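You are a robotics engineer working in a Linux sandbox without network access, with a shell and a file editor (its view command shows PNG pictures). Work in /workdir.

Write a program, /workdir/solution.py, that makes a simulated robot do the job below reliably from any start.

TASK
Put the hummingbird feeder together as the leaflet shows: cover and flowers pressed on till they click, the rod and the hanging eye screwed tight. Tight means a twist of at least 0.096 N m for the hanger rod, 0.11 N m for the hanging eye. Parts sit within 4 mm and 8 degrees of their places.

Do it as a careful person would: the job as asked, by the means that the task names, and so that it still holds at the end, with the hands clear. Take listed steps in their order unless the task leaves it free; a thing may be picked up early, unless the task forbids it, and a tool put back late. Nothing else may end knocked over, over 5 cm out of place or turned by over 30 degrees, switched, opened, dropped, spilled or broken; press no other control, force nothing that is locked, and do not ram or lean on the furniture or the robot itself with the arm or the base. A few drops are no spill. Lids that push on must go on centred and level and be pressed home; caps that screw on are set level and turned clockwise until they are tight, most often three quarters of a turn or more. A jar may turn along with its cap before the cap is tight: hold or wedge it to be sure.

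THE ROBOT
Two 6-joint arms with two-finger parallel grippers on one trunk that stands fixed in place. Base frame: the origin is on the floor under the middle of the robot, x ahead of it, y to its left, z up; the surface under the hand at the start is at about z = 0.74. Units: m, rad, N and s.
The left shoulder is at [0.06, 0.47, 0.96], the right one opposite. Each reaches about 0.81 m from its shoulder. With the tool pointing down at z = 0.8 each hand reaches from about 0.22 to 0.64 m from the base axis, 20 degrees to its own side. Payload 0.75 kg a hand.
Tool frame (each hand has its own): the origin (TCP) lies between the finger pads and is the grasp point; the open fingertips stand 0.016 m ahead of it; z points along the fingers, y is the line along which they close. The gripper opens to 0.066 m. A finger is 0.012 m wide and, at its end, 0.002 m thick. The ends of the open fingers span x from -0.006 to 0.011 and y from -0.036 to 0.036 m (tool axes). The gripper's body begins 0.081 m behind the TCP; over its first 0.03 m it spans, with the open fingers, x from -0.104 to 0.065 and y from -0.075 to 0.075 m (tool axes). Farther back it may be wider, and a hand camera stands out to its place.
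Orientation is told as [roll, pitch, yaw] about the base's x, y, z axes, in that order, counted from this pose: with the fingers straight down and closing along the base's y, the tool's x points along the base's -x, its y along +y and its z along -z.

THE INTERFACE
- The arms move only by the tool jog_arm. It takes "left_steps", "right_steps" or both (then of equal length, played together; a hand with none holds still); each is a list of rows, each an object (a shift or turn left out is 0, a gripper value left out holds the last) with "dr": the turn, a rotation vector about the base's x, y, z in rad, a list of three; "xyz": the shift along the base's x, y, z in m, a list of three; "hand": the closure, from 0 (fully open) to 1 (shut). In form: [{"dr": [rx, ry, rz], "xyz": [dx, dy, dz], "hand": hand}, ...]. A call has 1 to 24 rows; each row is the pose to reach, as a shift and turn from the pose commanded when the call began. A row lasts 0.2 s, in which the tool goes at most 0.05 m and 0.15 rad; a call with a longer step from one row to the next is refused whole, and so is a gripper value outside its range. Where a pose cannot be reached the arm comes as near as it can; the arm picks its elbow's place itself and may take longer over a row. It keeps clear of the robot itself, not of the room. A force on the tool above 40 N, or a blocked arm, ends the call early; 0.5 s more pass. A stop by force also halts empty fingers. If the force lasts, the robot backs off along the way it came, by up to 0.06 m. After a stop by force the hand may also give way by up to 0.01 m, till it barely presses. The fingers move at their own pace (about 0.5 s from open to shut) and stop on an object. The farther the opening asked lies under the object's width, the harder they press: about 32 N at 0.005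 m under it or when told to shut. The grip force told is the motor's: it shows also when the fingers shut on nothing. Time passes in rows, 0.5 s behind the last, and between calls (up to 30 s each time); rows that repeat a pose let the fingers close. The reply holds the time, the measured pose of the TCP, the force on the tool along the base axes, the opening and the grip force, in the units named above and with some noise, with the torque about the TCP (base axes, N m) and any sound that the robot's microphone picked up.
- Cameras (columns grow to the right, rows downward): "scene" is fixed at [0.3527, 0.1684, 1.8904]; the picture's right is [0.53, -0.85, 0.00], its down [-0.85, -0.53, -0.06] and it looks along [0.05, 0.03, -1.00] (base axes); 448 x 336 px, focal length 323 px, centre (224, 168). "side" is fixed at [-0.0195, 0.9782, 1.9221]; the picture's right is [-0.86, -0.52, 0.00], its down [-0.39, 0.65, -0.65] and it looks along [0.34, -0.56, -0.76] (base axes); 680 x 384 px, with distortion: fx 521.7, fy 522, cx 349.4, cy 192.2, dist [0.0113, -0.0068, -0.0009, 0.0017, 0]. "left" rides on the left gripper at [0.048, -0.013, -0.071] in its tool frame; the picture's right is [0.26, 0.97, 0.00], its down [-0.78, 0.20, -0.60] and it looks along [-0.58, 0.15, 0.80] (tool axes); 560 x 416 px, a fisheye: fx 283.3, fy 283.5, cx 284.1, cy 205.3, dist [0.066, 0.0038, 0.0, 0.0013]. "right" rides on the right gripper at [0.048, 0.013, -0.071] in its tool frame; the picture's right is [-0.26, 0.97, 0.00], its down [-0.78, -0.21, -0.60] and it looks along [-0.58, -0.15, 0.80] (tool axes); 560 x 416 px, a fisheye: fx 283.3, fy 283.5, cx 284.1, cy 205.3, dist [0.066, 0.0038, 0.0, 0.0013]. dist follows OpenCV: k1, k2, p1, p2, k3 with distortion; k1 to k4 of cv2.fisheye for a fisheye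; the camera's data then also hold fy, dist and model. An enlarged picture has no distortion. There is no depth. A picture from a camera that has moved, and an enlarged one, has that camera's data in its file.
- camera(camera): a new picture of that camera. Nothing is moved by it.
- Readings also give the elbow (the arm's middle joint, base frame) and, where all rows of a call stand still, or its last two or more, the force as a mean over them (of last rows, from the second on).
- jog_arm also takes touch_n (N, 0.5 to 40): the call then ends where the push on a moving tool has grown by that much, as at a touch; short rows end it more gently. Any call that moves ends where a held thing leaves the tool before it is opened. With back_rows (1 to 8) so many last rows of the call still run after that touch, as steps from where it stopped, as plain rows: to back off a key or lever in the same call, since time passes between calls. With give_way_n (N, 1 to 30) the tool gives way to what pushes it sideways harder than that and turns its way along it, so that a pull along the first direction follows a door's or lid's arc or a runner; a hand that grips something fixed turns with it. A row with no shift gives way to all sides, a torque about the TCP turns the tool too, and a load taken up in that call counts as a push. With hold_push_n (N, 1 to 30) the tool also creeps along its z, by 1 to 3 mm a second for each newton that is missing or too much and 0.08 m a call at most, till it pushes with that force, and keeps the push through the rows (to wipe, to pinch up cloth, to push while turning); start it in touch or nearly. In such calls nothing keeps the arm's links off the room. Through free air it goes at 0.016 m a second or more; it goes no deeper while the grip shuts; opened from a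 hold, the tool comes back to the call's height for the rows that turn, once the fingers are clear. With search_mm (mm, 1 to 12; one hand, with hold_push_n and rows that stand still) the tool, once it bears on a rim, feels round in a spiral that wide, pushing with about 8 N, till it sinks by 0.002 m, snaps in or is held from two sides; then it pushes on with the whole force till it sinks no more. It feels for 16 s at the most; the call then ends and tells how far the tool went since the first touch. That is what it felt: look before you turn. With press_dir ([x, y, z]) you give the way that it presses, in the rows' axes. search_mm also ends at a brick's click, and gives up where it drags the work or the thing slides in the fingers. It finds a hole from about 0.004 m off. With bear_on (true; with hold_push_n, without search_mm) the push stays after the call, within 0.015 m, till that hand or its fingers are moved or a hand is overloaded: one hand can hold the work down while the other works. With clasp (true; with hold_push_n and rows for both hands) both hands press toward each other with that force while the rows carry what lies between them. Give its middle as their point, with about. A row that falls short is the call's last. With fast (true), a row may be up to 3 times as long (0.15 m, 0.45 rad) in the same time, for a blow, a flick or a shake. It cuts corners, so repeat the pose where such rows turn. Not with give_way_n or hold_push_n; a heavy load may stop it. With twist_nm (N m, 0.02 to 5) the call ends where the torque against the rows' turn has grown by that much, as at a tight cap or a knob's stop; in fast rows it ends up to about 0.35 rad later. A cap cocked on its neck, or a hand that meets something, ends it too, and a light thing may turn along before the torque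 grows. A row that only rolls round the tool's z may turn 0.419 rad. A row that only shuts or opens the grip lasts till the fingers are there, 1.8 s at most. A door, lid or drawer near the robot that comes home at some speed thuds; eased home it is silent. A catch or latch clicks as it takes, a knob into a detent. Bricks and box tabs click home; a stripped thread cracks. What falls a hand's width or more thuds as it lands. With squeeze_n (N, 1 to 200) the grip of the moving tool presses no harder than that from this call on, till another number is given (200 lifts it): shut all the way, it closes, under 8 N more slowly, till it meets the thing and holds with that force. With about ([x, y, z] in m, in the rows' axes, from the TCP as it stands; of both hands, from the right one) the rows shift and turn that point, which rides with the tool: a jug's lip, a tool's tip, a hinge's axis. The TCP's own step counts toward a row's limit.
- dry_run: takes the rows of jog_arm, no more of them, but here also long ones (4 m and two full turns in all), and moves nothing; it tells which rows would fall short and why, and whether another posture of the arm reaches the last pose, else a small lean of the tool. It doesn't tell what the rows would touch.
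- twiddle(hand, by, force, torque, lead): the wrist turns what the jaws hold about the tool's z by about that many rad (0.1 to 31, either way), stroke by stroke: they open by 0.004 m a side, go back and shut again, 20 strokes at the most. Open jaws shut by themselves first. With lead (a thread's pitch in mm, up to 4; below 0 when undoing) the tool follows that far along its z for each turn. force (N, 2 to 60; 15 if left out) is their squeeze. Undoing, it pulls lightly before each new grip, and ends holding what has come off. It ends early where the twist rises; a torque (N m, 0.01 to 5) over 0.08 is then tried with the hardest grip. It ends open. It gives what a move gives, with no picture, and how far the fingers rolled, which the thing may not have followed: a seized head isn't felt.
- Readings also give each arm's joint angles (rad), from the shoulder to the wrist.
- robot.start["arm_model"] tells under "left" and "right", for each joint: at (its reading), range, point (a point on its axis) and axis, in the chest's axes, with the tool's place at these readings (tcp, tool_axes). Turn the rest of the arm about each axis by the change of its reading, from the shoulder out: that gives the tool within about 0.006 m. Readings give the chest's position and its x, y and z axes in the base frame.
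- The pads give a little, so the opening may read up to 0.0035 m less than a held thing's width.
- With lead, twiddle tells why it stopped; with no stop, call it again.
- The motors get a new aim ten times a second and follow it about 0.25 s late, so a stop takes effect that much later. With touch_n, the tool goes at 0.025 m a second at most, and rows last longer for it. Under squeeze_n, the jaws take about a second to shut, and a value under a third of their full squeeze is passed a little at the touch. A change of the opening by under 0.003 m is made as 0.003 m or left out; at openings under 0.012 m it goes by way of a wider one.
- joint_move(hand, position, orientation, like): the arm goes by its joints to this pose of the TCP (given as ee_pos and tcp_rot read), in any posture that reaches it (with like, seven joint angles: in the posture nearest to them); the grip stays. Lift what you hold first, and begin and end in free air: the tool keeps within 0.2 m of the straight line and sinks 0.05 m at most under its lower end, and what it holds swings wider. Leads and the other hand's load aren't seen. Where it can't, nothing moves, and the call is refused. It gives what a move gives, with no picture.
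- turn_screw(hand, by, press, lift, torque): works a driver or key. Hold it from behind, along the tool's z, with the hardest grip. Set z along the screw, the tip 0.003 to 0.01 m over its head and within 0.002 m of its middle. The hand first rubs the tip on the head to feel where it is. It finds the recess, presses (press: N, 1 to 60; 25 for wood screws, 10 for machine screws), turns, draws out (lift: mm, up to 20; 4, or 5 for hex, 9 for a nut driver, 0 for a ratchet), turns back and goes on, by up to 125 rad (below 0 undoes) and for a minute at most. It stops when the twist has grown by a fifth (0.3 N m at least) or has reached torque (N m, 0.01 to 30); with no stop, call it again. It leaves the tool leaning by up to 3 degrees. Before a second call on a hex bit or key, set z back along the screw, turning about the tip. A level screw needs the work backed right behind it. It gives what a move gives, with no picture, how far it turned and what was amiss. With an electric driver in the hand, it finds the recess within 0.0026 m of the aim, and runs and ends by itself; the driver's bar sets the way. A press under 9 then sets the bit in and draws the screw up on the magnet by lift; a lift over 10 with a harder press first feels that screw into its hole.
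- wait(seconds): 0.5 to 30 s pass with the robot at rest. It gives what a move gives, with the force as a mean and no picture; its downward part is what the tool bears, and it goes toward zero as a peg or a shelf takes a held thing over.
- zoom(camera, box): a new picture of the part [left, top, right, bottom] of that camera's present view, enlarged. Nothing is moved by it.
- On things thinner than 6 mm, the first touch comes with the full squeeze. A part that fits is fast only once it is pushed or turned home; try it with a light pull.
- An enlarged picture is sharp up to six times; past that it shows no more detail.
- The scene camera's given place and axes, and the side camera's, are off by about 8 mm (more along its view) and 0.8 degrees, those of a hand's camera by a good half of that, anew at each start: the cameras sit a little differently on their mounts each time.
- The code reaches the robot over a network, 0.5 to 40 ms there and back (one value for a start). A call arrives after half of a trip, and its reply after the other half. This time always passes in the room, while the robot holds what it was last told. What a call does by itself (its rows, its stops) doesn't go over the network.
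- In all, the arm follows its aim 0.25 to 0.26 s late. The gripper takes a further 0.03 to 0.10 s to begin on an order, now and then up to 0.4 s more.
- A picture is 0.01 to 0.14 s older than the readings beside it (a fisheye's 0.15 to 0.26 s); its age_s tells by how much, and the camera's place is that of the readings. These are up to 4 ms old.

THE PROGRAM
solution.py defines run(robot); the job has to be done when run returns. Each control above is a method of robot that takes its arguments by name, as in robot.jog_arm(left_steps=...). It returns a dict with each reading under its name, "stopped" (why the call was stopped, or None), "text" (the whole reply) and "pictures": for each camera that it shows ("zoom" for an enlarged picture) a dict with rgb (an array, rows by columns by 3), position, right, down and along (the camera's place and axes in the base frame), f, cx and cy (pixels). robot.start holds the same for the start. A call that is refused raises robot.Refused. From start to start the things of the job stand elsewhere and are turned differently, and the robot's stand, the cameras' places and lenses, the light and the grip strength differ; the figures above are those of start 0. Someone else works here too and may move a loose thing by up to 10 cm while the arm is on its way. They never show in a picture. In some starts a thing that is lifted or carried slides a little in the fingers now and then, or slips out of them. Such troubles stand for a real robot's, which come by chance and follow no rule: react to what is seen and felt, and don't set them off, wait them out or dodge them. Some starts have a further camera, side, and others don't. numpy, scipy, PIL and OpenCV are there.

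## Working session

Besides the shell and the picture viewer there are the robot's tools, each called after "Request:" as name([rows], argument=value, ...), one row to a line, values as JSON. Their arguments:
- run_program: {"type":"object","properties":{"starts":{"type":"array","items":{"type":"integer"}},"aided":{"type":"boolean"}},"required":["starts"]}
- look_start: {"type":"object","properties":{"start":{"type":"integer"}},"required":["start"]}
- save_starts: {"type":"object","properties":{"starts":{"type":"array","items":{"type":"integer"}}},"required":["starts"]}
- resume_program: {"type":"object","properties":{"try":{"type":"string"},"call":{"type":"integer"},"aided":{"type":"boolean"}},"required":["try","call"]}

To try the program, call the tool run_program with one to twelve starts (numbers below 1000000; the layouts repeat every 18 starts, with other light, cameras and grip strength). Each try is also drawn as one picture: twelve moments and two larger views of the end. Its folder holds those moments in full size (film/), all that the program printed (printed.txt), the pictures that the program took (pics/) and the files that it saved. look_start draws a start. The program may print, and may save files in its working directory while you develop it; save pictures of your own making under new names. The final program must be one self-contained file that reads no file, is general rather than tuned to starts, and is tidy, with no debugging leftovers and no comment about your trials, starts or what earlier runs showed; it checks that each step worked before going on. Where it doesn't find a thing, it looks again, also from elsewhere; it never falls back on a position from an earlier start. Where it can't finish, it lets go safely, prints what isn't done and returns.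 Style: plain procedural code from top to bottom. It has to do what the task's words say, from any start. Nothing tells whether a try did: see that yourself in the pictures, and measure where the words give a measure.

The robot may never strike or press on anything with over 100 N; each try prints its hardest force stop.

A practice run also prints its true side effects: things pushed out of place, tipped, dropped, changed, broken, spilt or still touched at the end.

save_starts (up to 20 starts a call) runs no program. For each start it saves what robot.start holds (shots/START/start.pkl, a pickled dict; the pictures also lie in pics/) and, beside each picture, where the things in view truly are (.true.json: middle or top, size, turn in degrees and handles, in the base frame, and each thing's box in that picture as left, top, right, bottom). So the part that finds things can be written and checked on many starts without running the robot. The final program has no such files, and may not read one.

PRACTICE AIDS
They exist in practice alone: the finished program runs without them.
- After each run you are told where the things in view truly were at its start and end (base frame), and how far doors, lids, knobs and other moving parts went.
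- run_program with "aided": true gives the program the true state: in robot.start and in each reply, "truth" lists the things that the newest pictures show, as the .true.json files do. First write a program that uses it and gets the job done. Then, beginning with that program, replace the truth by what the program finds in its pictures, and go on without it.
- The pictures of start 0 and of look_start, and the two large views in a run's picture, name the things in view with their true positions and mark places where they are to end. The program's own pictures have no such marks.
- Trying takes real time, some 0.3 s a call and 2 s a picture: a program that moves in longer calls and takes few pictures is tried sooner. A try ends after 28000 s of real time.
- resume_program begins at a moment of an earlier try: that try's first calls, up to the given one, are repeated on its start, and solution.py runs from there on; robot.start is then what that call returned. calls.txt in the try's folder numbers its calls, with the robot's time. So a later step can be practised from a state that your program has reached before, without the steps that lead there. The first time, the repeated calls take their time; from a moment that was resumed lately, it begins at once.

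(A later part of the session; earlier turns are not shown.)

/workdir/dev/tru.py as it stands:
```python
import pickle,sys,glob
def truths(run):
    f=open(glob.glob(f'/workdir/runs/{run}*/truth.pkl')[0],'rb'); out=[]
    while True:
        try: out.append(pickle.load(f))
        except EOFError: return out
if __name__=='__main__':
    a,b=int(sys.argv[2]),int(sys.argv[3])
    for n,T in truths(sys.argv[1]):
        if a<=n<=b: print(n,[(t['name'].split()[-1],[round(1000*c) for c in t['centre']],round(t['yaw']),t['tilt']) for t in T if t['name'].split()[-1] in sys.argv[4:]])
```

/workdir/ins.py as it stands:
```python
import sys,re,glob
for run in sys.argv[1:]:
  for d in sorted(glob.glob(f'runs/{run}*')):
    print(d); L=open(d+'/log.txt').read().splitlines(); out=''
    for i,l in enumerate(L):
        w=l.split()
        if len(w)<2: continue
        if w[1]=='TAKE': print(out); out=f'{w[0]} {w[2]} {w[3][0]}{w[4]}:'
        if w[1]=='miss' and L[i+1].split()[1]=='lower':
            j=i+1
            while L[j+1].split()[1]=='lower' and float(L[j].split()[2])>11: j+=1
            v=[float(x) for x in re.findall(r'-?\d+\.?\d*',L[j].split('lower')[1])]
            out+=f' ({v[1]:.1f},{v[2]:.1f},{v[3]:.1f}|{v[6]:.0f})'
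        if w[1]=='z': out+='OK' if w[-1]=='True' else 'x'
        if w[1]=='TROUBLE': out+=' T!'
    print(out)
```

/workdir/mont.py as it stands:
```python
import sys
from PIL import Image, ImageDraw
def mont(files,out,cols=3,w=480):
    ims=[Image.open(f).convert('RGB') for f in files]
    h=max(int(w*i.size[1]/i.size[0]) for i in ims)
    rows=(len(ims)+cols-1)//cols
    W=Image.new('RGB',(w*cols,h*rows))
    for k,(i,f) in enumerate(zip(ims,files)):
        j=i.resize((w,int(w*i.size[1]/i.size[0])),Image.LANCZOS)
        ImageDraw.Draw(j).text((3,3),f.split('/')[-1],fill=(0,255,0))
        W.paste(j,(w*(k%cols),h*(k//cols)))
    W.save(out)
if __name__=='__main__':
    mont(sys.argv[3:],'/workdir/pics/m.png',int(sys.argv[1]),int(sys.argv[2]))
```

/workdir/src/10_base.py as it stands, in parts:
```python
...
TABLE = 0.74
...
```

Request:
run_program(starts=[18,19,21,22,25,26], aided=true)

```text
start 18: the program ran to its end; ended at 1343 s after 857 calls; force stops 0; side effects: none; picture: runs/048_start18/film.png
truly, at the start (base frame, m): nectar bowl middle [0.559, 0.286, 0.757], turned -135.0 degrees; perch ring middle [0.45, 0.585, 0.751], turned -90.0 degrees; ant moat middle [0.693, -0.178, 0.752], turned 27.0 degrees; feeder cover middle [0.565, 0.023, 0.757], turned -94.0 degrees; feeding flower middle [0.364, 0.07, 0.754], turned -90.0 degrees; feeding flower middle [0.364, 0.008, 0.754], turned -90.0 degrees; feeding flower middle [0.364, -0.054, 0.754], turned -90.0 degrees; feeding flower middle [0.447, 0.099, 0.754], turned -168.0 degrees; feeding flower middle [0.55, 0.13, 0.75], turned 11.0 degrees; hanger rod middle [0.618, 0.606, 0.753], turned -180.0 degrees; hanging eye middle [0.422, -0.117, 0.765], turned -90.0 degrees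; cream parts tray middle [0.482, -0.025, 0.747], turned -90.0 degrees; cream parts tray middle [0.49, 0.596, 0.747], turned -90.0 degrees; hummingbird feeder leaflet middle [0.814, 0.287, 0.873], turned -92.0 degrees
truly, at the end (base frame, m): nectar bowl middle [0.413, 0.242, 0.757], turned -150.0 degrees; perch ring middle [0.411, 0.241, 0.759], turned -152.0 degrees; ant moat middle [0.412, 0.242, 0.88], turned 154.0 degrees; feeder cover middle [0.413, 0.242, 0.781], turned 112.0 degrees; feeding flower middle [0.37, 0.253, 0.781], turned -81.0 degrees; feeding flower middle [0.41, 0.285, 0.781], turned -103.0 degrees; feeding flower middle [0.454, 0.258, 0.781], turned -44.0 degrees; feeding flower middle [0.441, 0.208, 0.781], turned 170.0 degrees; feeding flower middle [0.389, 0.205, 0.781], turned -20.0 degrees; hanger rod middle [0.413, 0.242, 0.832], turned 174.0 degrees; hanging eye middle [0.413, 0.242, 0.913], turned 103.0 degrees; cream parts tray middle [0.492, 0.596, 0.747], turned -90.0 degrees
truly, parts that move: trash can lid turns from 0 (shut) to 94 (open) degrees: -0 at the start, -0 to -0 on the way, -0 at the end

start 19: the program ran to its end; ended at 1489 s after 923 calls; force stops 0; side effects: none; picture: runs/048_start19/film.png
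truly, at the start (base frame, m): nectar bowl middle [0.545, 0.22, 0.757], turned -108.0 degrees; perch ring middle [0.493, 0.482, 0.751], turned -87.0 degrees; ant moat middle [0.659, -0.164, 0.756], turned -174.0 degrees; feeder cover middle [0.591, -0.023, 0.757], turned 106.0 degrees; feeding flower middle [0.396, -0.001, 0.754], turned -87.0 degrees; feeding flower middle [0.399, -0.063, 0.754], turned -87.0 degrees; feeding flower middle [0.402, -0.125, 0.754], turned -87.0 degrees; feeding flower middle [0.462, 0.095, 0.75], turned 177.0 degrees; feeding flower middle [0.479, -0.075, 0.754], turned 130.0 degrees; hanger rod middle [0.661, 0.51, 0.753], turned -177.0 degrees; hanging eye middle [0.463, -0.185, 0.765], turned -87.0 degrees; cream parts tray middle [0.519, -0.09, 0.747], turned -87.0 degrees
truly, at the end (base frame, m): nectar bowl middle [0.467, 0.237, 0.757], turned -107.0 degrees; perch ring middle [0.466, 0.236, 0.759], turned -125.0 degrees; ant moat middle [0.467, 0.237, 0.88], turned -152.0 degrees; feeder cover middle [0.467, 0.237, 0.781], turned -102.0 degrees; feeding flower middle [0.497, 0.204, 0.781], turned -54.0 degrees; feeding flower middle [0.462, 0.281, 0.781], turned 91.0 degrees; feeding flower middle [0.445, 0.199, 0.781], turned -90.0 degrees; feeding flower middle [0.507, 0.255, 0.781], turned -162.0 degrees; feeding flower middle [0.424, 0.246, 0.781], turned 164.0 degrees; hanger rod middle [0.467, 0.237, 0.832], turned -140.0 degrees; hanging eye middle [0.467, 0.237, 0.913], turned 109.0 degrees
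truly, parts that move: trash can lid turns from 0 (shut) to 94 (open) degrees: -0 at the start, -0 to -0 on the way, -0 at the end
Trying to put the moat on: the fingers met something beside the moat

start 21: the program ran to its end; ended at 1527 s after 961 calls; force stops 1, the hardest at 49 N; side effects: none; picture: runs/048_start21/film.png
truly, at the start (base frame, m): nectar bowl middle [0.455, 0.247, 0.757], turned -6.0 degrees; perch ring middle [0.432, 0.519, 0.751], turned -85.0 degrees; ant moat middle [0.588, -0.133, 0.756], turned 172.0 degrees; feeder cover middle [0.548, 0.003, 0.757], turned -43.0 degrees; feeding flower middle [0.347, 0.002, 0.754], turned -82.0 degrees; feeding flower middle [0.355, -0.059, 0.754], turned -82.0 degrees; feeding flower middle [0.363, -0.121, 0.754], turned -82.0 degrees; feeding flower middle [0.404, 0.039, 0.754], turned -38.0 degrees; feeding flower middle [0.407, -0.02, 0.754], turned 30.0 degrees; hanger rod middle [0.598, 0.554, 0.753], turned -175.0 degrees; hanging eye middle [0.429, -0.175, 0.765], turned -82.0 degrees; cream parts tray middle [0.477, -0.076, 0.747], turned -82.0 degrees; cream parts tray middle [0.471, 0.534, 0.747], turned -85.0 degrees
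truly, at the end (base frame, m): nectar bowl middle [0.482, 0.329, 0.757], turned -87.0 degrees; perch ring middle [0.481, 0.329, 0.759], turned 153.0 degrees; ant moat middle [0.482, 0.33, 0.88], turned 101.0 degrees; feeder cover middle [0.482, 0.329, 0.781], turned 105.0 degrees; feeding flower middle [0.455, 0.295, 0.781], turned -135.0 degrees; feeding flower middle [0.525, 0.341, 0.781], turned 165.0 degrees; feeding flower middle [0.484, 0.373, 0.781], turned -170.0 degrees; feeding flower middle [0.506, 0.293, 0.781], turned -62.0 degrees; feeding flower middle [0.441, 0.345, 0.781], turned -53.0 degrees; hanger rod middle [0.482, 0.329, 0.832], turned 119.0 degrees; hanging eye middle [0.482, 0.329, 0.913], turned 19.0 degrees; cream parts tray middle [0.471, 0.535, 0.747], turned -85.0 degrees
Trying to stand the bowl in a free place: the bowl is not as it was
Trying to screw the eye on: the left hand cannot bring the eye to its place
Trying to screw the eye on: the left arm was stopped: stopped in row 14 (left hand): the force on the tool passed its limit at 49 N (the readings are from after the stop); the commanded pose is now the measured one
Trying to screw the eye on: no hand can bring the eye to the feeder
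Trying to screw the eye on: no hand can bring the eye to the feeder

start 22: the program ran to its end; ended at 1550 s after 1042 calls; force stops 0; side effects: none; picture: runs/048_start22/film.png
truly, at the start (base frame, m): nectar bowl middle [0.495, 0.288, 0.757], turned 81.0 degrees; perch ring middle [0.462, 0.536, 0.751], turned -89.0 degrees; ant moat middle [0.592, -0.116, 0.756], turned 17.0 degrees; feeder cover middle [0.538, 0.022, 0.757], turned 134.0 degrees; feeding flower middle [0.34, 0.036, 0.754], turned -87.0 degrees; feeding flower middle [0.343, -0.026, 0.754], turned -87.0 degrees; feeding flower middle [0.347, -0.088, 0.754], turned -87.0 degrees; feeding flower middle [0.403, 0.046, 0.754], turned 49.0 degrees; feeding flower middle [0.395, 0.131, 0.75], turned 94.0 degrees; hanger rod middle [0.631, 0.559, 0.753], turned -179.0 degrees; hanging eye middle [0.409, -0.147, 0.765], turned -87.0 degrees; cream parts tray middle [0.502, 0.548, 0.747], turned -89.0 degrees; hummingbird feeder leaflet middle [0.813, 0.285, 0.873], turned -88.0 degrees; cream parts tray middle [0.463, -0.052, 0.747], turned -87.0 degrees
truly, at the end (base frame, m): nectar bowl middle [0.475, 0.176, 0.757], turned 71.0 degrees; perch ring middle [0.475, 0.176, 0.759], turned -148.0 degrees; ant moat middle [0.476, 0.176, 0.88], turned 29.0 degrees; feeder cover middle [0.475, 0.176, 0.781], turned -161.0 degrees; feeding flower middle [0.431, 0.175, 0.781], turned -40.0 degrees; feeding flower middle [0.51, 0.203, 0.781], turned -4.0 degrees; feeding flower middle [0.463, 0.134, 0.781], turned 45.0 degrees; feeding flower middle [0.512, 0.151, 0.781], turned 104.0 degrees; feeding flower middle [0.461, 0.217, 0.781], turned 115.0 degrees; hanger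 rod middle [0.475, 0.176, 0.832], turned -136.0 degrees; hanging eye middle [0.475, 0.176, 0.913], turned 92.0 degrees; cream parts tray middle [0.504, 0.548, 0.747], turned -89.0 degrees
truly, parts that move: trash can lid turns from 0 (shut) to 94 (open) degrees: -0 at the start, -0 to -0 on the way, -0 at the end
Trying to press the flowers in: the flower does not go onto its seat
Trying to put the moat on: the feeder is not where it was

start 25: the program ran to its end; ended at 2074 s after 1398 calls; force stops 0; side effects: none; picture: runs/048_start25/film.png
truly, at the start (base frame, m): nectar bowl middle [0.527, 0.176, 0.757], turned 28.0 degrees; perch ring middle [0.447, 0.478, 0.751], turned -98.0 degrees; ant moat middle [0.548, -0.207, 0.756], turned -96.0 degrees; feeder cover middle [0.555, -0.071, 0.757], turned -23.0 degrees; feeding flower middle [0.367, -0.045, 0.754], turned -86.0 degrees; feeding flower middle [0.371, -0.107, 0.754], turned -86.0 degrees; feeding flower middle [0.374, -0.169, 0.754], turned -86.0 degrees; feeding flower middle [0.417, -0.158, 0.754], turned 6.0 degrees; feeding flower middle [0.401, 0.02, 0.75], turned 8.0 degrees; hanger rod middle [0.616, 0.477, 0.753], turned 172.0 degrees; hanging eye middle [0.436, -0.228, 0.765], turned -86.0 degrees; cream parts tray middle [0.49, -0.133, 0.747], turned -86.0 degrees
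truly, at the end (base frame, m): nectar bowl middle [0.418, 0.167, 0.757], turned -2.0 degrees; perch ring middle [0.417, 0.168, 0.759], turned -169.0 degrees; ant moat middle [0.418, 0.168, 0.88], turned -56.0 degrees; feeder cover middle [0.418, 0.167, 0.781], turned 22.0 degrees; feeding flower middle [0.434, 0.126, 0.781], turned -99.0 degrees; feeding flower middle [0.429, 0.21, 0.781], turned -109.0 degrees; feeding flower middle [0.381, 0.191, 0.781], turned -37.0 degrees; feeding flower middle [0.462, 0.17, 0.781], turned 120.0 degrees; feeding flower middle [0.384, 0.139, 0.781], turned -28.0 degrees; hanger rod middle [0.418, 0.167, 0.832], turned -164.0 degrees; hanging eye middle [0.418, 0.167, 0.913], turned 74.0 degrees
Trying to press the flowers in: the flower does not go onto its seat
Trying to press the flowers in: the flower does not go onto its seat
Trying to screw the eye on: the feeder is not where it was
Trying to screw the eye on: the feeder is not where it was

start 26: the program ran to its end; ended at 1704 s after 1061 calls; force stops 0; side effects: none; picture: runs/048_start26/film.png
truly, at the start (base frame, m): nectar bowl middle [0.598, 0.234, 0.757], turned -148.0 degrees; perch ring middle [0.494, 0.528, 0.751], turned -84.0 degrees; ant moat middle [0.635, -0.188, 0.756], turned 136.0 degrees; feeder cover middle [0.613, -0.055, 0.757], turned -93.0 degrees; feeding flower middle [0.428, 0.011, 0.754], turned -93.0 degrees; feeding flower middle [0.425, -0.051, 0.754], turned -93.0 degrees; feeding flower middle [0.422, -0.113, 0.754], turned -93.0 degrees; feeding flower middle [0.478, -0.107, 0.754], turned 60.0 degrees; feeding flower middle [0.575, 0.096, 0.75], turned -114.0 degrees; hanger rod middle [0.66, 0.566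, 0.753], turned -174.0 degrees; hanging eye middle [0.476, -0.179, 0.765], turned -93.0 degrees; cream parts tray middle [0.541, -0.091, 0.747], turned -93.0 degrees
truly, at the end (base frame, m): nectar bowl middle [0.48, 0.186, 0.757], turned 177.0 degrees; perch ring middle [0.479, 0.185, 0.759], turned -149.0 degrees; ant moat middle [0.479, 0.187, 0.88], turned -96.0 degrees; feeder cover middle [0.48, 0.186, 0.781], turned -4.0 degrees; feeding flower middle [0.52, 0.17, 0.781], turned -99.0 degrees; feeding flower middle [0.456, 0.223, 0.781], turned 71.0 degrees; feeding flower middle [0.508, 0.22, 0.781], turned -99.0 degrees; feeding flower middle [0.437, 0.175, 0.781], turned 32.0 degrees; feeding flower middle [0.477, 0.142, 0.781], turned -162.0 degrees; hanger rod middle [0.48, 0.186, 0.832], turned -166.0 degrees; hanging eye middle [0.48, 0.186, 0.913], turned 61.0 degrees
Trying to put the moat on: the moat is not as it was
Trying to screw the eye on: the left hand cannot bring the eye to its place
```

```bash
cd /workdir; python3 ins.py 048 | sed -e 's/([-0-9.]*,[-0-9.]*,\([-0-9.]*\)|[-0-9]*)/\1/g' | cut -c1-110 | grep -v "^$" | awk '{ORS=(NR%3==0)?"\n":" | "; print}' | cut -c1-260
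```

```text
runs/048_start18 | [114] bowl l0.0: | [151] ring l0.0: -0.6OK
[208] cover l30: 2.6OK | [253] flower l0.0: 2.9x 0.3OK | [300] flower l0.0: 0.4OK
[336] flower l10: 0.2OK | [374] flower l0.0: 5.2x 0.9OK | [426] flower l10: 0.1OK
[469] rod l-45: -0.8OK | [622] moat r40: | [646] moat l0.0: 0.9OK
[700] eye r0.0: | [724] eye l0.0: 6.5x 2.3OK | runs/048_start19
[111] bowl l0.0: | [150] ring l0.0: -0.7OK | [210] cover l40: -0.6OK
[252] flower l0.0: 0.2OK | [288] flower l10: -0.3OK | [327] flower l20: 0.5OK
[371] flower r10: | [396] flower l0.0: 0.4OK | [436] flower r0.0:
[459] flower l0.0: 0.0OK | [499] rod l-45: -0.6OK | [642] moat r30: T!
[697] moat r140: | [720] moat l-50: 0.7OK | [775] eye r0.0:
[798] eye l0.0: 2.6OK | runs/048_start21 | [112] bowl l0.0: T!
[128] bowl l0.0: | [169] ring l0.0: -1.9OK | [227] cover l30: 0.1OK
[271] flower l0.0: -0.2OK | [309] flower l0.0: -0.2OK | [348] flower l10: 0.4OK
[387] flower l10: 0.7OK | [426] flower r0.0: | [451] flower l0.0: 2.3OK
[541] rod l-45: -0.1OK | [685] moat r20: | [708] moat l0.0: 2.8OK
[763] eye r0.0: | [787] eye l0.0: 2.5x 2.1x T! T! T! T! | runs/048_start22
[115] bowl l0.0: | [154] ring l0.0: -0.7OK | [213] cover l20: 1.7OK
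[263] flower l0.0: 0.6OK | [300] flower l0.0: 0.8x 0.1x 2.9x 2.9x 2.8x 1.4x 2.5x 1.9x T! | [465] flower l0.0: 0.6OK
[502] flower l0.0: 0.2OK | [539] flower l0.0: -0.8OK | [578] flower l20: 0.4OK
[617] rod l-45: -0.8OK | [770] moat r20: | [793] moat l0.0: T!
[839] moat l0.0: 0.8OK | [891] eye r0.0: | [915] eye l0.0: 2.7OK
runs/048_start25 | [113] bowl l0.0: | [153] ring l0.0: -1.3OK
[216] cover r-40: -1.8OK | [267] flower l0.0: 4.6x 4.2x 3.8x 4.9x -0.2x -1.0x 4.6x 5.1x T! | [422] flower l10: 1.6OK
[460] flower r0.0: | [485] flower l0.0: 4.8x 4.3x 0.8OK | [557] flower r0.0:
[580] flower l0.0: 0.8x 1.1x -0.3x 4.7x 4.1x 5.0x -0.3x -0.5x T! | [796] flower l0.0: -0.4OK | [836] flower r0.0:
[858] flower l0.0: 1.0OK | [899] flower l0.0: -0.5OK | [936] rod l-45: -2.6OK
[1080] moat r0.0: | [1105] moat l0.0: -0.2OK | [1162] eye r0.0:
[1188] eye l0.0: T! | [1235] eye l0.0: T! | [1278] eye l0.0: 2.8OK
runs/048_start26 | [111] bowl l10: | [151] ring l0.0: 1.1x -0.7OK
[220] cover r30: | [251] cover l40: -0.1OK | [296] flower l20: 5.7x 5.3x 0.3OK
[349] flower l10: 1.3OK | [388] flower l20: -0.5OK | [429] flower r10:
[452] flower l10: 0.7OK | [493] flower r10: | [516] flower l10: 0.1OK
[556] rod l-45: -0.7OK | [697] moat r20: | [721] moat l10: T!
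[773] moat r140: | [799] moat l-50: -1.4OK | [858] eye r-10:
[883] eye l0.0: T! | [924] eye l0.0: 3.2OK | 
```

View /workdir/runs/048_start21/film.png

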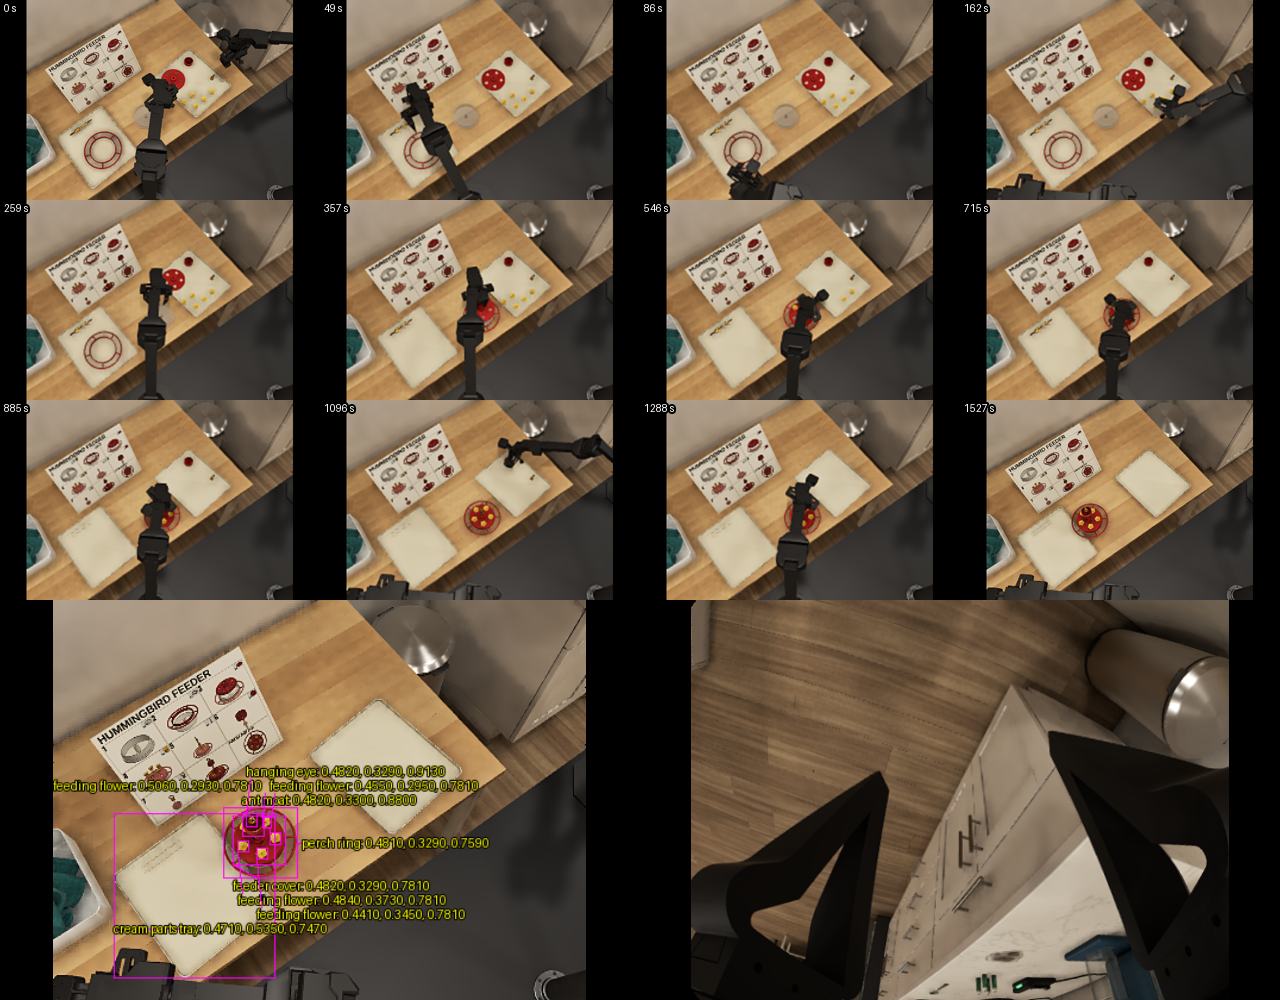

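```bash
cd /workdir; cat > lg.sh <<'EOF'
#!/bin/bash
# lg.sh run [from] [to]: short log
awk -v n=${2:-0} -v m=${3:-99999} '{k=substr($1,2)+0; if (k>=n && k<=m) print}' $(ls -d runs/$1*|head -1)/log.txt | grep -v "detect\|CHECK\|TABLE\|clock\|  seen\|STEP" | sed -e 's/stopped in row \([0-9]*\) ([a-z]* hand): the force on the tool changed.*got/TOUCH/; s/stopped in row.*torque grew.*one/TWIST/; s/np.float64//g; s/ v[0-9]*_[0-9]*$//; s/ None \[\]//; s/\(\.[0-9]\)[0-9]*\([] ]\)/\1\2/g; s/  */ /g' | cut -c1-${W:-110}
EOF
sed -i 's|; s/\\(\\.\[0-9\]\\)\[0-9\]\*\\(\[\] \]\\)/\\1\\2/g||' lg.sh; ./lg.sh 048_start21 795 900 | grep -v "lower" | head -60
```

```text
[795] locate eye 0.62 0.62 [-0.07 0.49 0. ] [-0.01 0.11 0.46]
[800] grip [ 0.4 -1.06 -1.37] 0.0168 0.0176
[807] locate eye 0.4 0.4 [ 0.12 -0.61 -0.56] [-0.33 -0.3 -9.04]
[809] locate moat 0.09 0.09 [-0.17 0.68 1.58] [-0.03 0.06 0. ]
[809] miss [ 0.71 0.4 17.56] 0.044354982225205376
[812] roll 3.0 0.41 [398.22 182.4 911.77] 0.031 [-3.5, 1.9, 8.1] 0.0157
[813] roll 1.79 2.2 [397.52 182.58 911.3 ] 0.05 [-3.7, 3.9, 3.4] 0.0157
[813] STROKE False 3.338883592337953
[814] press 1 {} [0.1 0. 0.1] None [-3.9, 2.8, 4.5] []
[816] moat 0.04 [ 1.29 -2.06 1.59]
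[819] moat 0.08 [-1.03 -0.64 4.31]
[819] pull [-2.37 1.44 2.63]
[820] z [-0.6 -1.53 3.12] False
[829] locate eye 0.29 0.44 [-0.7 0.5 -0.29] [ 0.65 -0.47 -11.46]
[831] locate moat 0.04 0.04 [-1.16 2.97 0.09] [-0. 0. 0.]
[831] miss [-0.8 2.44 15.52] 0.8885762958527602
[834] roll 3.0 0.49 [398.9 182.32 911.15] 0.024 [0.6, 0.3, 7.1] 0.0156
[835] roll 1.71 2.2 [398.17 182.9 910.67] 0.034 [-3.7, 2.5, 6.5] 0.0157
[835] STROKE False 3.3511365698100204
[836] press 1 {} [-0.22 0.19 0.04] None [-1.5, 1.5, 2.1] []
[838] moat 0.06 [ 0.19 -1.31 2.03]
[841] moat 0.04 [-0.18 -0.85 9.78]
[841] pull [-0.62 0.22 7.06]
[842] z [ 0.89 -0.26 4.06] False
[843] TROUBLE screw the eye on the left hand cannot bring the eye to its place
[847] TROUBLE screw the eye on the left arm was stopped: stopped in row 14 (left hand): the force on the tool 
[860] feeder shift [ 89.45 147.88 0. ]
[860] PLAN eye inf None
[860] TROUBLE screw the eye on no hand can bring the eye to the feeder
[868] feeder shift [-0.02 -0.02 0. ]
[868] PLAN eye inf None
[868] TROUBLE screw the eye on no hand can bring the eye to the feeder
[876] feeder shift [-0.02 -0.02 0. ]
[886] best_pose eye [(0.5), (0.15), (-0.17)] [488.68 331.75 914.25] 4
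[890] locate cover 0.48 0.48 [ 0.45 0.22 -0.09] [ 0.74 -0.51 -0. ]
[892] regrip [-1.16 -0.58 -0.61] 0.017 [487.4 331.72]
[893] roll 2.73 2.19 [486.74 332.79 913.34] 0.037 [-2.0, 1.1, 8.9] 0.017
[893] STROKE False 3.666256479645632
[894] press 1 {} [-0.7 -0.03 0.15] None [-1.9, 2.1, 4.1] []
```

```bash
cd /workdir; R=runs/048_start21; python3 mont.py 3 440 $R/v0807*.jpg $R/v0809*.jpg $R/v0816*.jpg $R/v0841*.jpg runs/048_start18/v07[45]*.jpg >/dev/null; ls runs/048_start18/v07[45]*.jpg | wc -l; python3 mont.py 4 360 $R/v0807*.jpg $R/v0809*.jpg $R/v0816*.jpg $R/v0841*.jpg $(grep -h "locate moat\|\] moat" runs/048_start25/log.txt | tail -4 | awk '{print "runs/048_start25/"$NF".jpg"}'); grep -h "locate moat\|\] moat" runs/048*/log.txt | awk '{printf "%s %s %s | ", $1,$2,($2=="moat")?$3:$5}'
```

```text
4
[627] locate 0.34 | [639] locate 0.86 | [646] locate 0.37 | [654] locate 0.61 | [666] locate 0.55 | [676] locate 0.44 | [747] locate 0.12 | [755] locate 0.11 | [762] moat 0.25 | [765] moat 0.2 | [647] locate 0.5 | [701] locate 0.97 | [712] locate 0.64 | [720] locate 0.77 | [729] locate 0.78 | [741] locate 0.5 | [750] locate 0.37 | [821] locate 0.09 | [828] moat 0.33 | [831] moat 0.37 | [690] locate 0.68 | [701] locate 0.77 | [708] locate 0.4 | [716] locate 0.51 | [728] locate 0.56 | [738] locate 0.47 | [809] locate 0.09 | [816] moat 0.04 | [819] moat 0.08 | [831] locate 0.04 | [838] moat 0.06 | [841] moat 0.04 | [775] locate 0.53 | [786] locate 0.77 | [793] locate 0.37 | [802] locate 0.66 | [813] locate 0.57 | [821] locate 0.71 | [829] locate 0.92 | [843] locate 0.97 | [855] locate 0.53 | [866] locate 0.43 | [939] locate 0.12 | [946] moat 0.19 | [949] moat 0.22 | [1085] locate 0.82 | [1097] locate 0.76 | [1105] locate 0.56 | [1114] locate 0.48 | [1127] locate 0.52 | [1137]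 locate 0.43 | [1212] locate 0.02 | [1255] locate 0.02 | [1297] locate 0.08 | [1304] moat 0.19 | [1307] moat 0.21 | [702] locate 0.43 | [714] locate 0.79 | [721] locate 0.33 | [730] locate 0.24 | [781] locate 1.0 | [792] locate 0.68 | [799] locate 0.62 | [808] locate 0.86 | [820] locate 0.59 | [831] locate 0.54 | [945] locate 0.06 | [952] moat 0.23 | [955] moat 0.27 | 
```

View /workdir/pics/m.png

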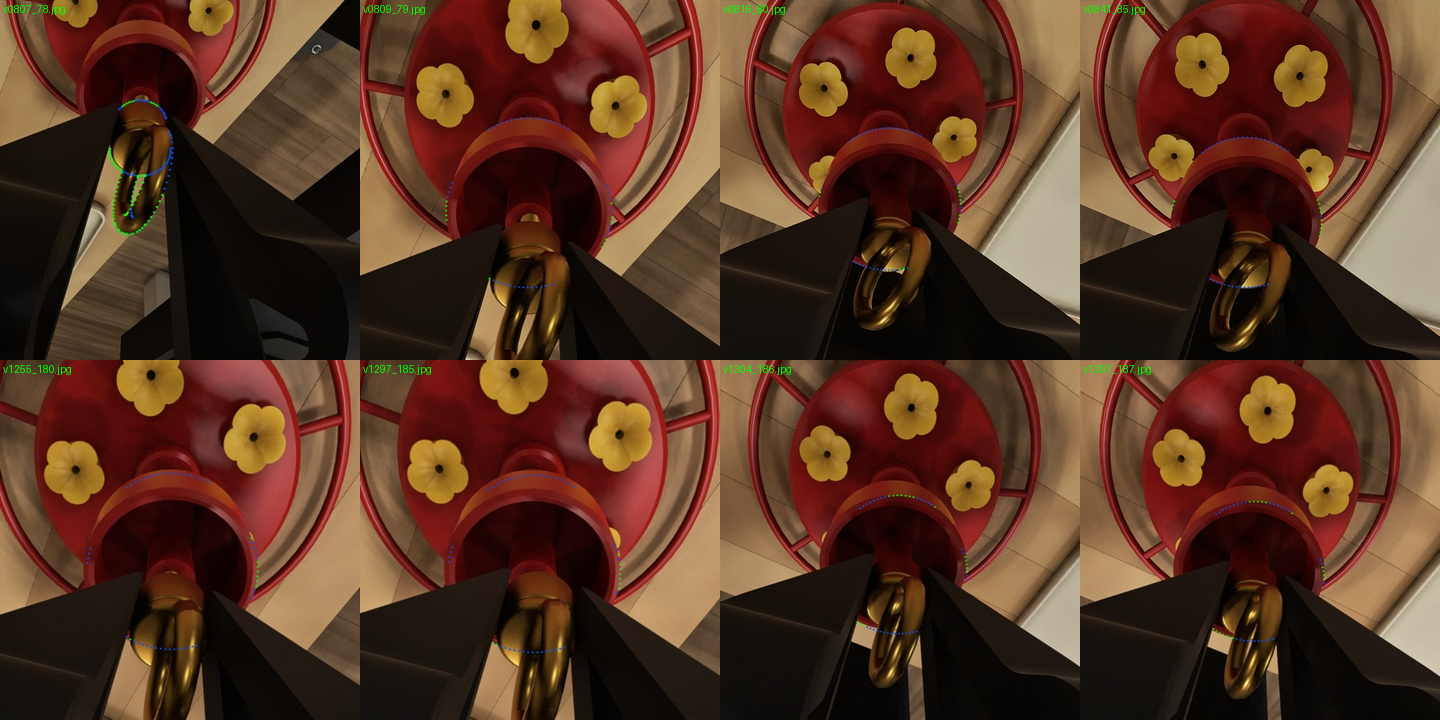

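```bash
cd /workdir; ./lg.sh 048_start26 883 925 | grep -v "feeder shift"; echo; ./lg.sh 048_start26 721 775; echo; ./lg.sh 048_start19 642 700; echo; ./lg.sh 048_start22 793 843
```

```text
[883] locate eye 0.43 0.43 [-0.32 0.04 0. ] [-0.17 -0.08 -1.31]
[883] PLAN eye 0.94 left None
[883] TAKE eye left 0.0 [418.13 2.63 765. ] upright
[892] locate eye 0.57 0.57 [-0.44 0.36 0. ] [-0.1 0.03 0.59]
[895] lower 14.6 [-1.61 1.45 -2.65] [-2.8, 3.0, 2.1]
[896] lower 3.9 [ 0.51 -1.38 -0.5 ] [-9.9, 12.2, 2.1]
[898] grip [-0.67 0.39 -3.6 ] 0.0168 0.0176
[898] TROUBLE screw the eye on the left hand cannot bring the eye to its place
[906] locate eye 0.54 0.54 [-0.61 -0.73 0.38] [-0.63 0.56 -0.56]
[907] lower 22.0 [0.08 0.19 0.46] [1.4, 0.1, 2.2]
[908] lower 14.5 [-0.67 -0.61 0.05] [-2.0, -0.6, 2.1]
[909] lower 6.5 [ 2.01 -0.04 3.99] [-0.9, 0.3, 10.4]
[914] locate eye 0.48 0.48 [0.56 0.05 0. ] [-0.08 -0.05 0.17]
[924] PLAN eye 0.59 left None
[924] TAKE eye left 0.0 [482.41 479.47 764.99] upright

[721] locate moat 0.33 0.33 [2.14 0.56 0. ] [-0.01 0.03 0.01]
[721] PLAN moat 0.36 left None
[721] TAKE moat left 10 [431.82 2.87 756. ] upright
[730] locate moat 0.24 0.24 [-0.92 0.39 0. ] [ 0.02 0.03 -0.16]
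[730] TROUBLE put the moat on the moat is not as it was
[744] feeder shift [1.36 0.16 0. ]
[754] best_pose moat [(-0.06)] [481.19 189.12 870.64] 14
[773] best_pose moat [(1.0), (1.0), (1.0), (1.0), (1.0), (1.0)] [429.93 3.23 755.24] 178
[773] PLAN moat inf ((1.85), 'right', array([ 0.49, -0.01]))
[773] TAKE moat right 140 [429.93 3.23 755.24] inverted

[642] feeder shift [-0.22 0.87 0. ]
[642] PLAN moat inf ((1.12), 'right', array([ 0.39, -0.03]))
[642] TAKE moat right 30 [ 652.72 -163.63 756.01] upright
[647] locate moat 0.5 0.5 [-0. 0.04 0. ] [0.01 0.04 0.02]
[650] lower 11.2 [-4.01 -1.75 -7.5 ] [-13.2, -8.1, 3.6]
[651] lower -4.3 [3.22 0.98 5.62] [-5.5, -3.3, -0.5]
[651] TROUBLE put the moat on the fingers met something beside the moat
[664] feeder shift [-0.2 0.87 0. ]
[674] best_pose moat [(0.11)] [450.6 236.36 865.63] 41
[697] best_pose moat [(0.97), (0.97), (0.96), (0.96), (0.96), (0.96)] [ 652.05 -163.59 755.31] 179
[697] PLAN moat inf ((1.93), 'right', array([ 0.45, -0.01]))
[697] TAKE moat right 140 [ 652.05 -163.59 755.31] inverted

[793] locate moat 0.37 0.37 [2.3 0.81 0. ] [-0.01 0.04 0. ]
[793] PLAN moat 0.09 left None
[793] TAKE moat left 0.0 [343.32 1.86 756. ] upright
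[802] locate moat 0.66 0.66 [-1.07 -0.06 0. ] [-0.03 0.02 0.18]
[805] lower 14.2 [-1.07 2.44 -2.71] [-4.6, 6.7, 2.2]
[806] lower 3.5 [-0.62 -0.52 1.09] [-5.6, 8.9, 2.2]
[807] grip [ 1.36 -2.04 1.6 ] 0.0486 0.05
[813] locate moat 0.57 0.57 [ 1.38 -0.26 1.38] [ 0.11 -0.24 -0.18]
[815] locate cover -0.25 -0.25 [-1.5 -1.14 0.65] [ 0.02 0.07 -0. ]
[815] TROUBLE put the moat on the feeder is not where it was
[821] locate moat 0.71 0.71 [-0.29 0.02 0.03] [ 0.34 -0.06 -0.06]
[822] lower 19.2 [-0.45 -0.8 1.46] [-2.3, -0.7, 2.5]
[823] lower 12.7 [ 1.24 -0.01 0.87] [1.5, 0.0, 2.7]
[824] lower 5.6 [1.59 0.13 3.85] [2.4, -0.8, 13.3]
[829] locate moat 0.92 0.92 [0.4 0.17 0. ] [-0.01 -0.02 0. ]
[839] feeder shift [ -9.92 -47.23 0. ]
[839] PLAN moat 0.07 left None
[839] TAKE moat left 0.0 [481.45 469.84 755.99] upright
[843] locate moat 0.97 0.97 [0.65 0.31 0. ] [-0. -0.02 -0. ]
```

```bash
cd /workdir; python3 dev/tru.py 048_start19 690 930 moat | awk 'NR%9==1' | cut -c1-80; R=runs/048_start19; Q=runs/048_start26; python3 mont.py 4 360 $(ls $R/v0697*.jpg) $(ls $R/v07[67]*.jpg | tail -1) $(ls $Q/v0730*.jpg) $(ls $Q/v0773*.jpg | head -1) $(ls $Q/v0945*.jpg | head -1) runs/048_start22/v0815*.jpg
```

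```text
693 [('moat', [659, -162, 756], -174, 0)]
752 [('moat', [468, 239, 880], -156, 179)]
773 [('moat', [468, 239, 880], -156, 180)]
828 [('moat', [469, 238, 880], -151, 180)]
```

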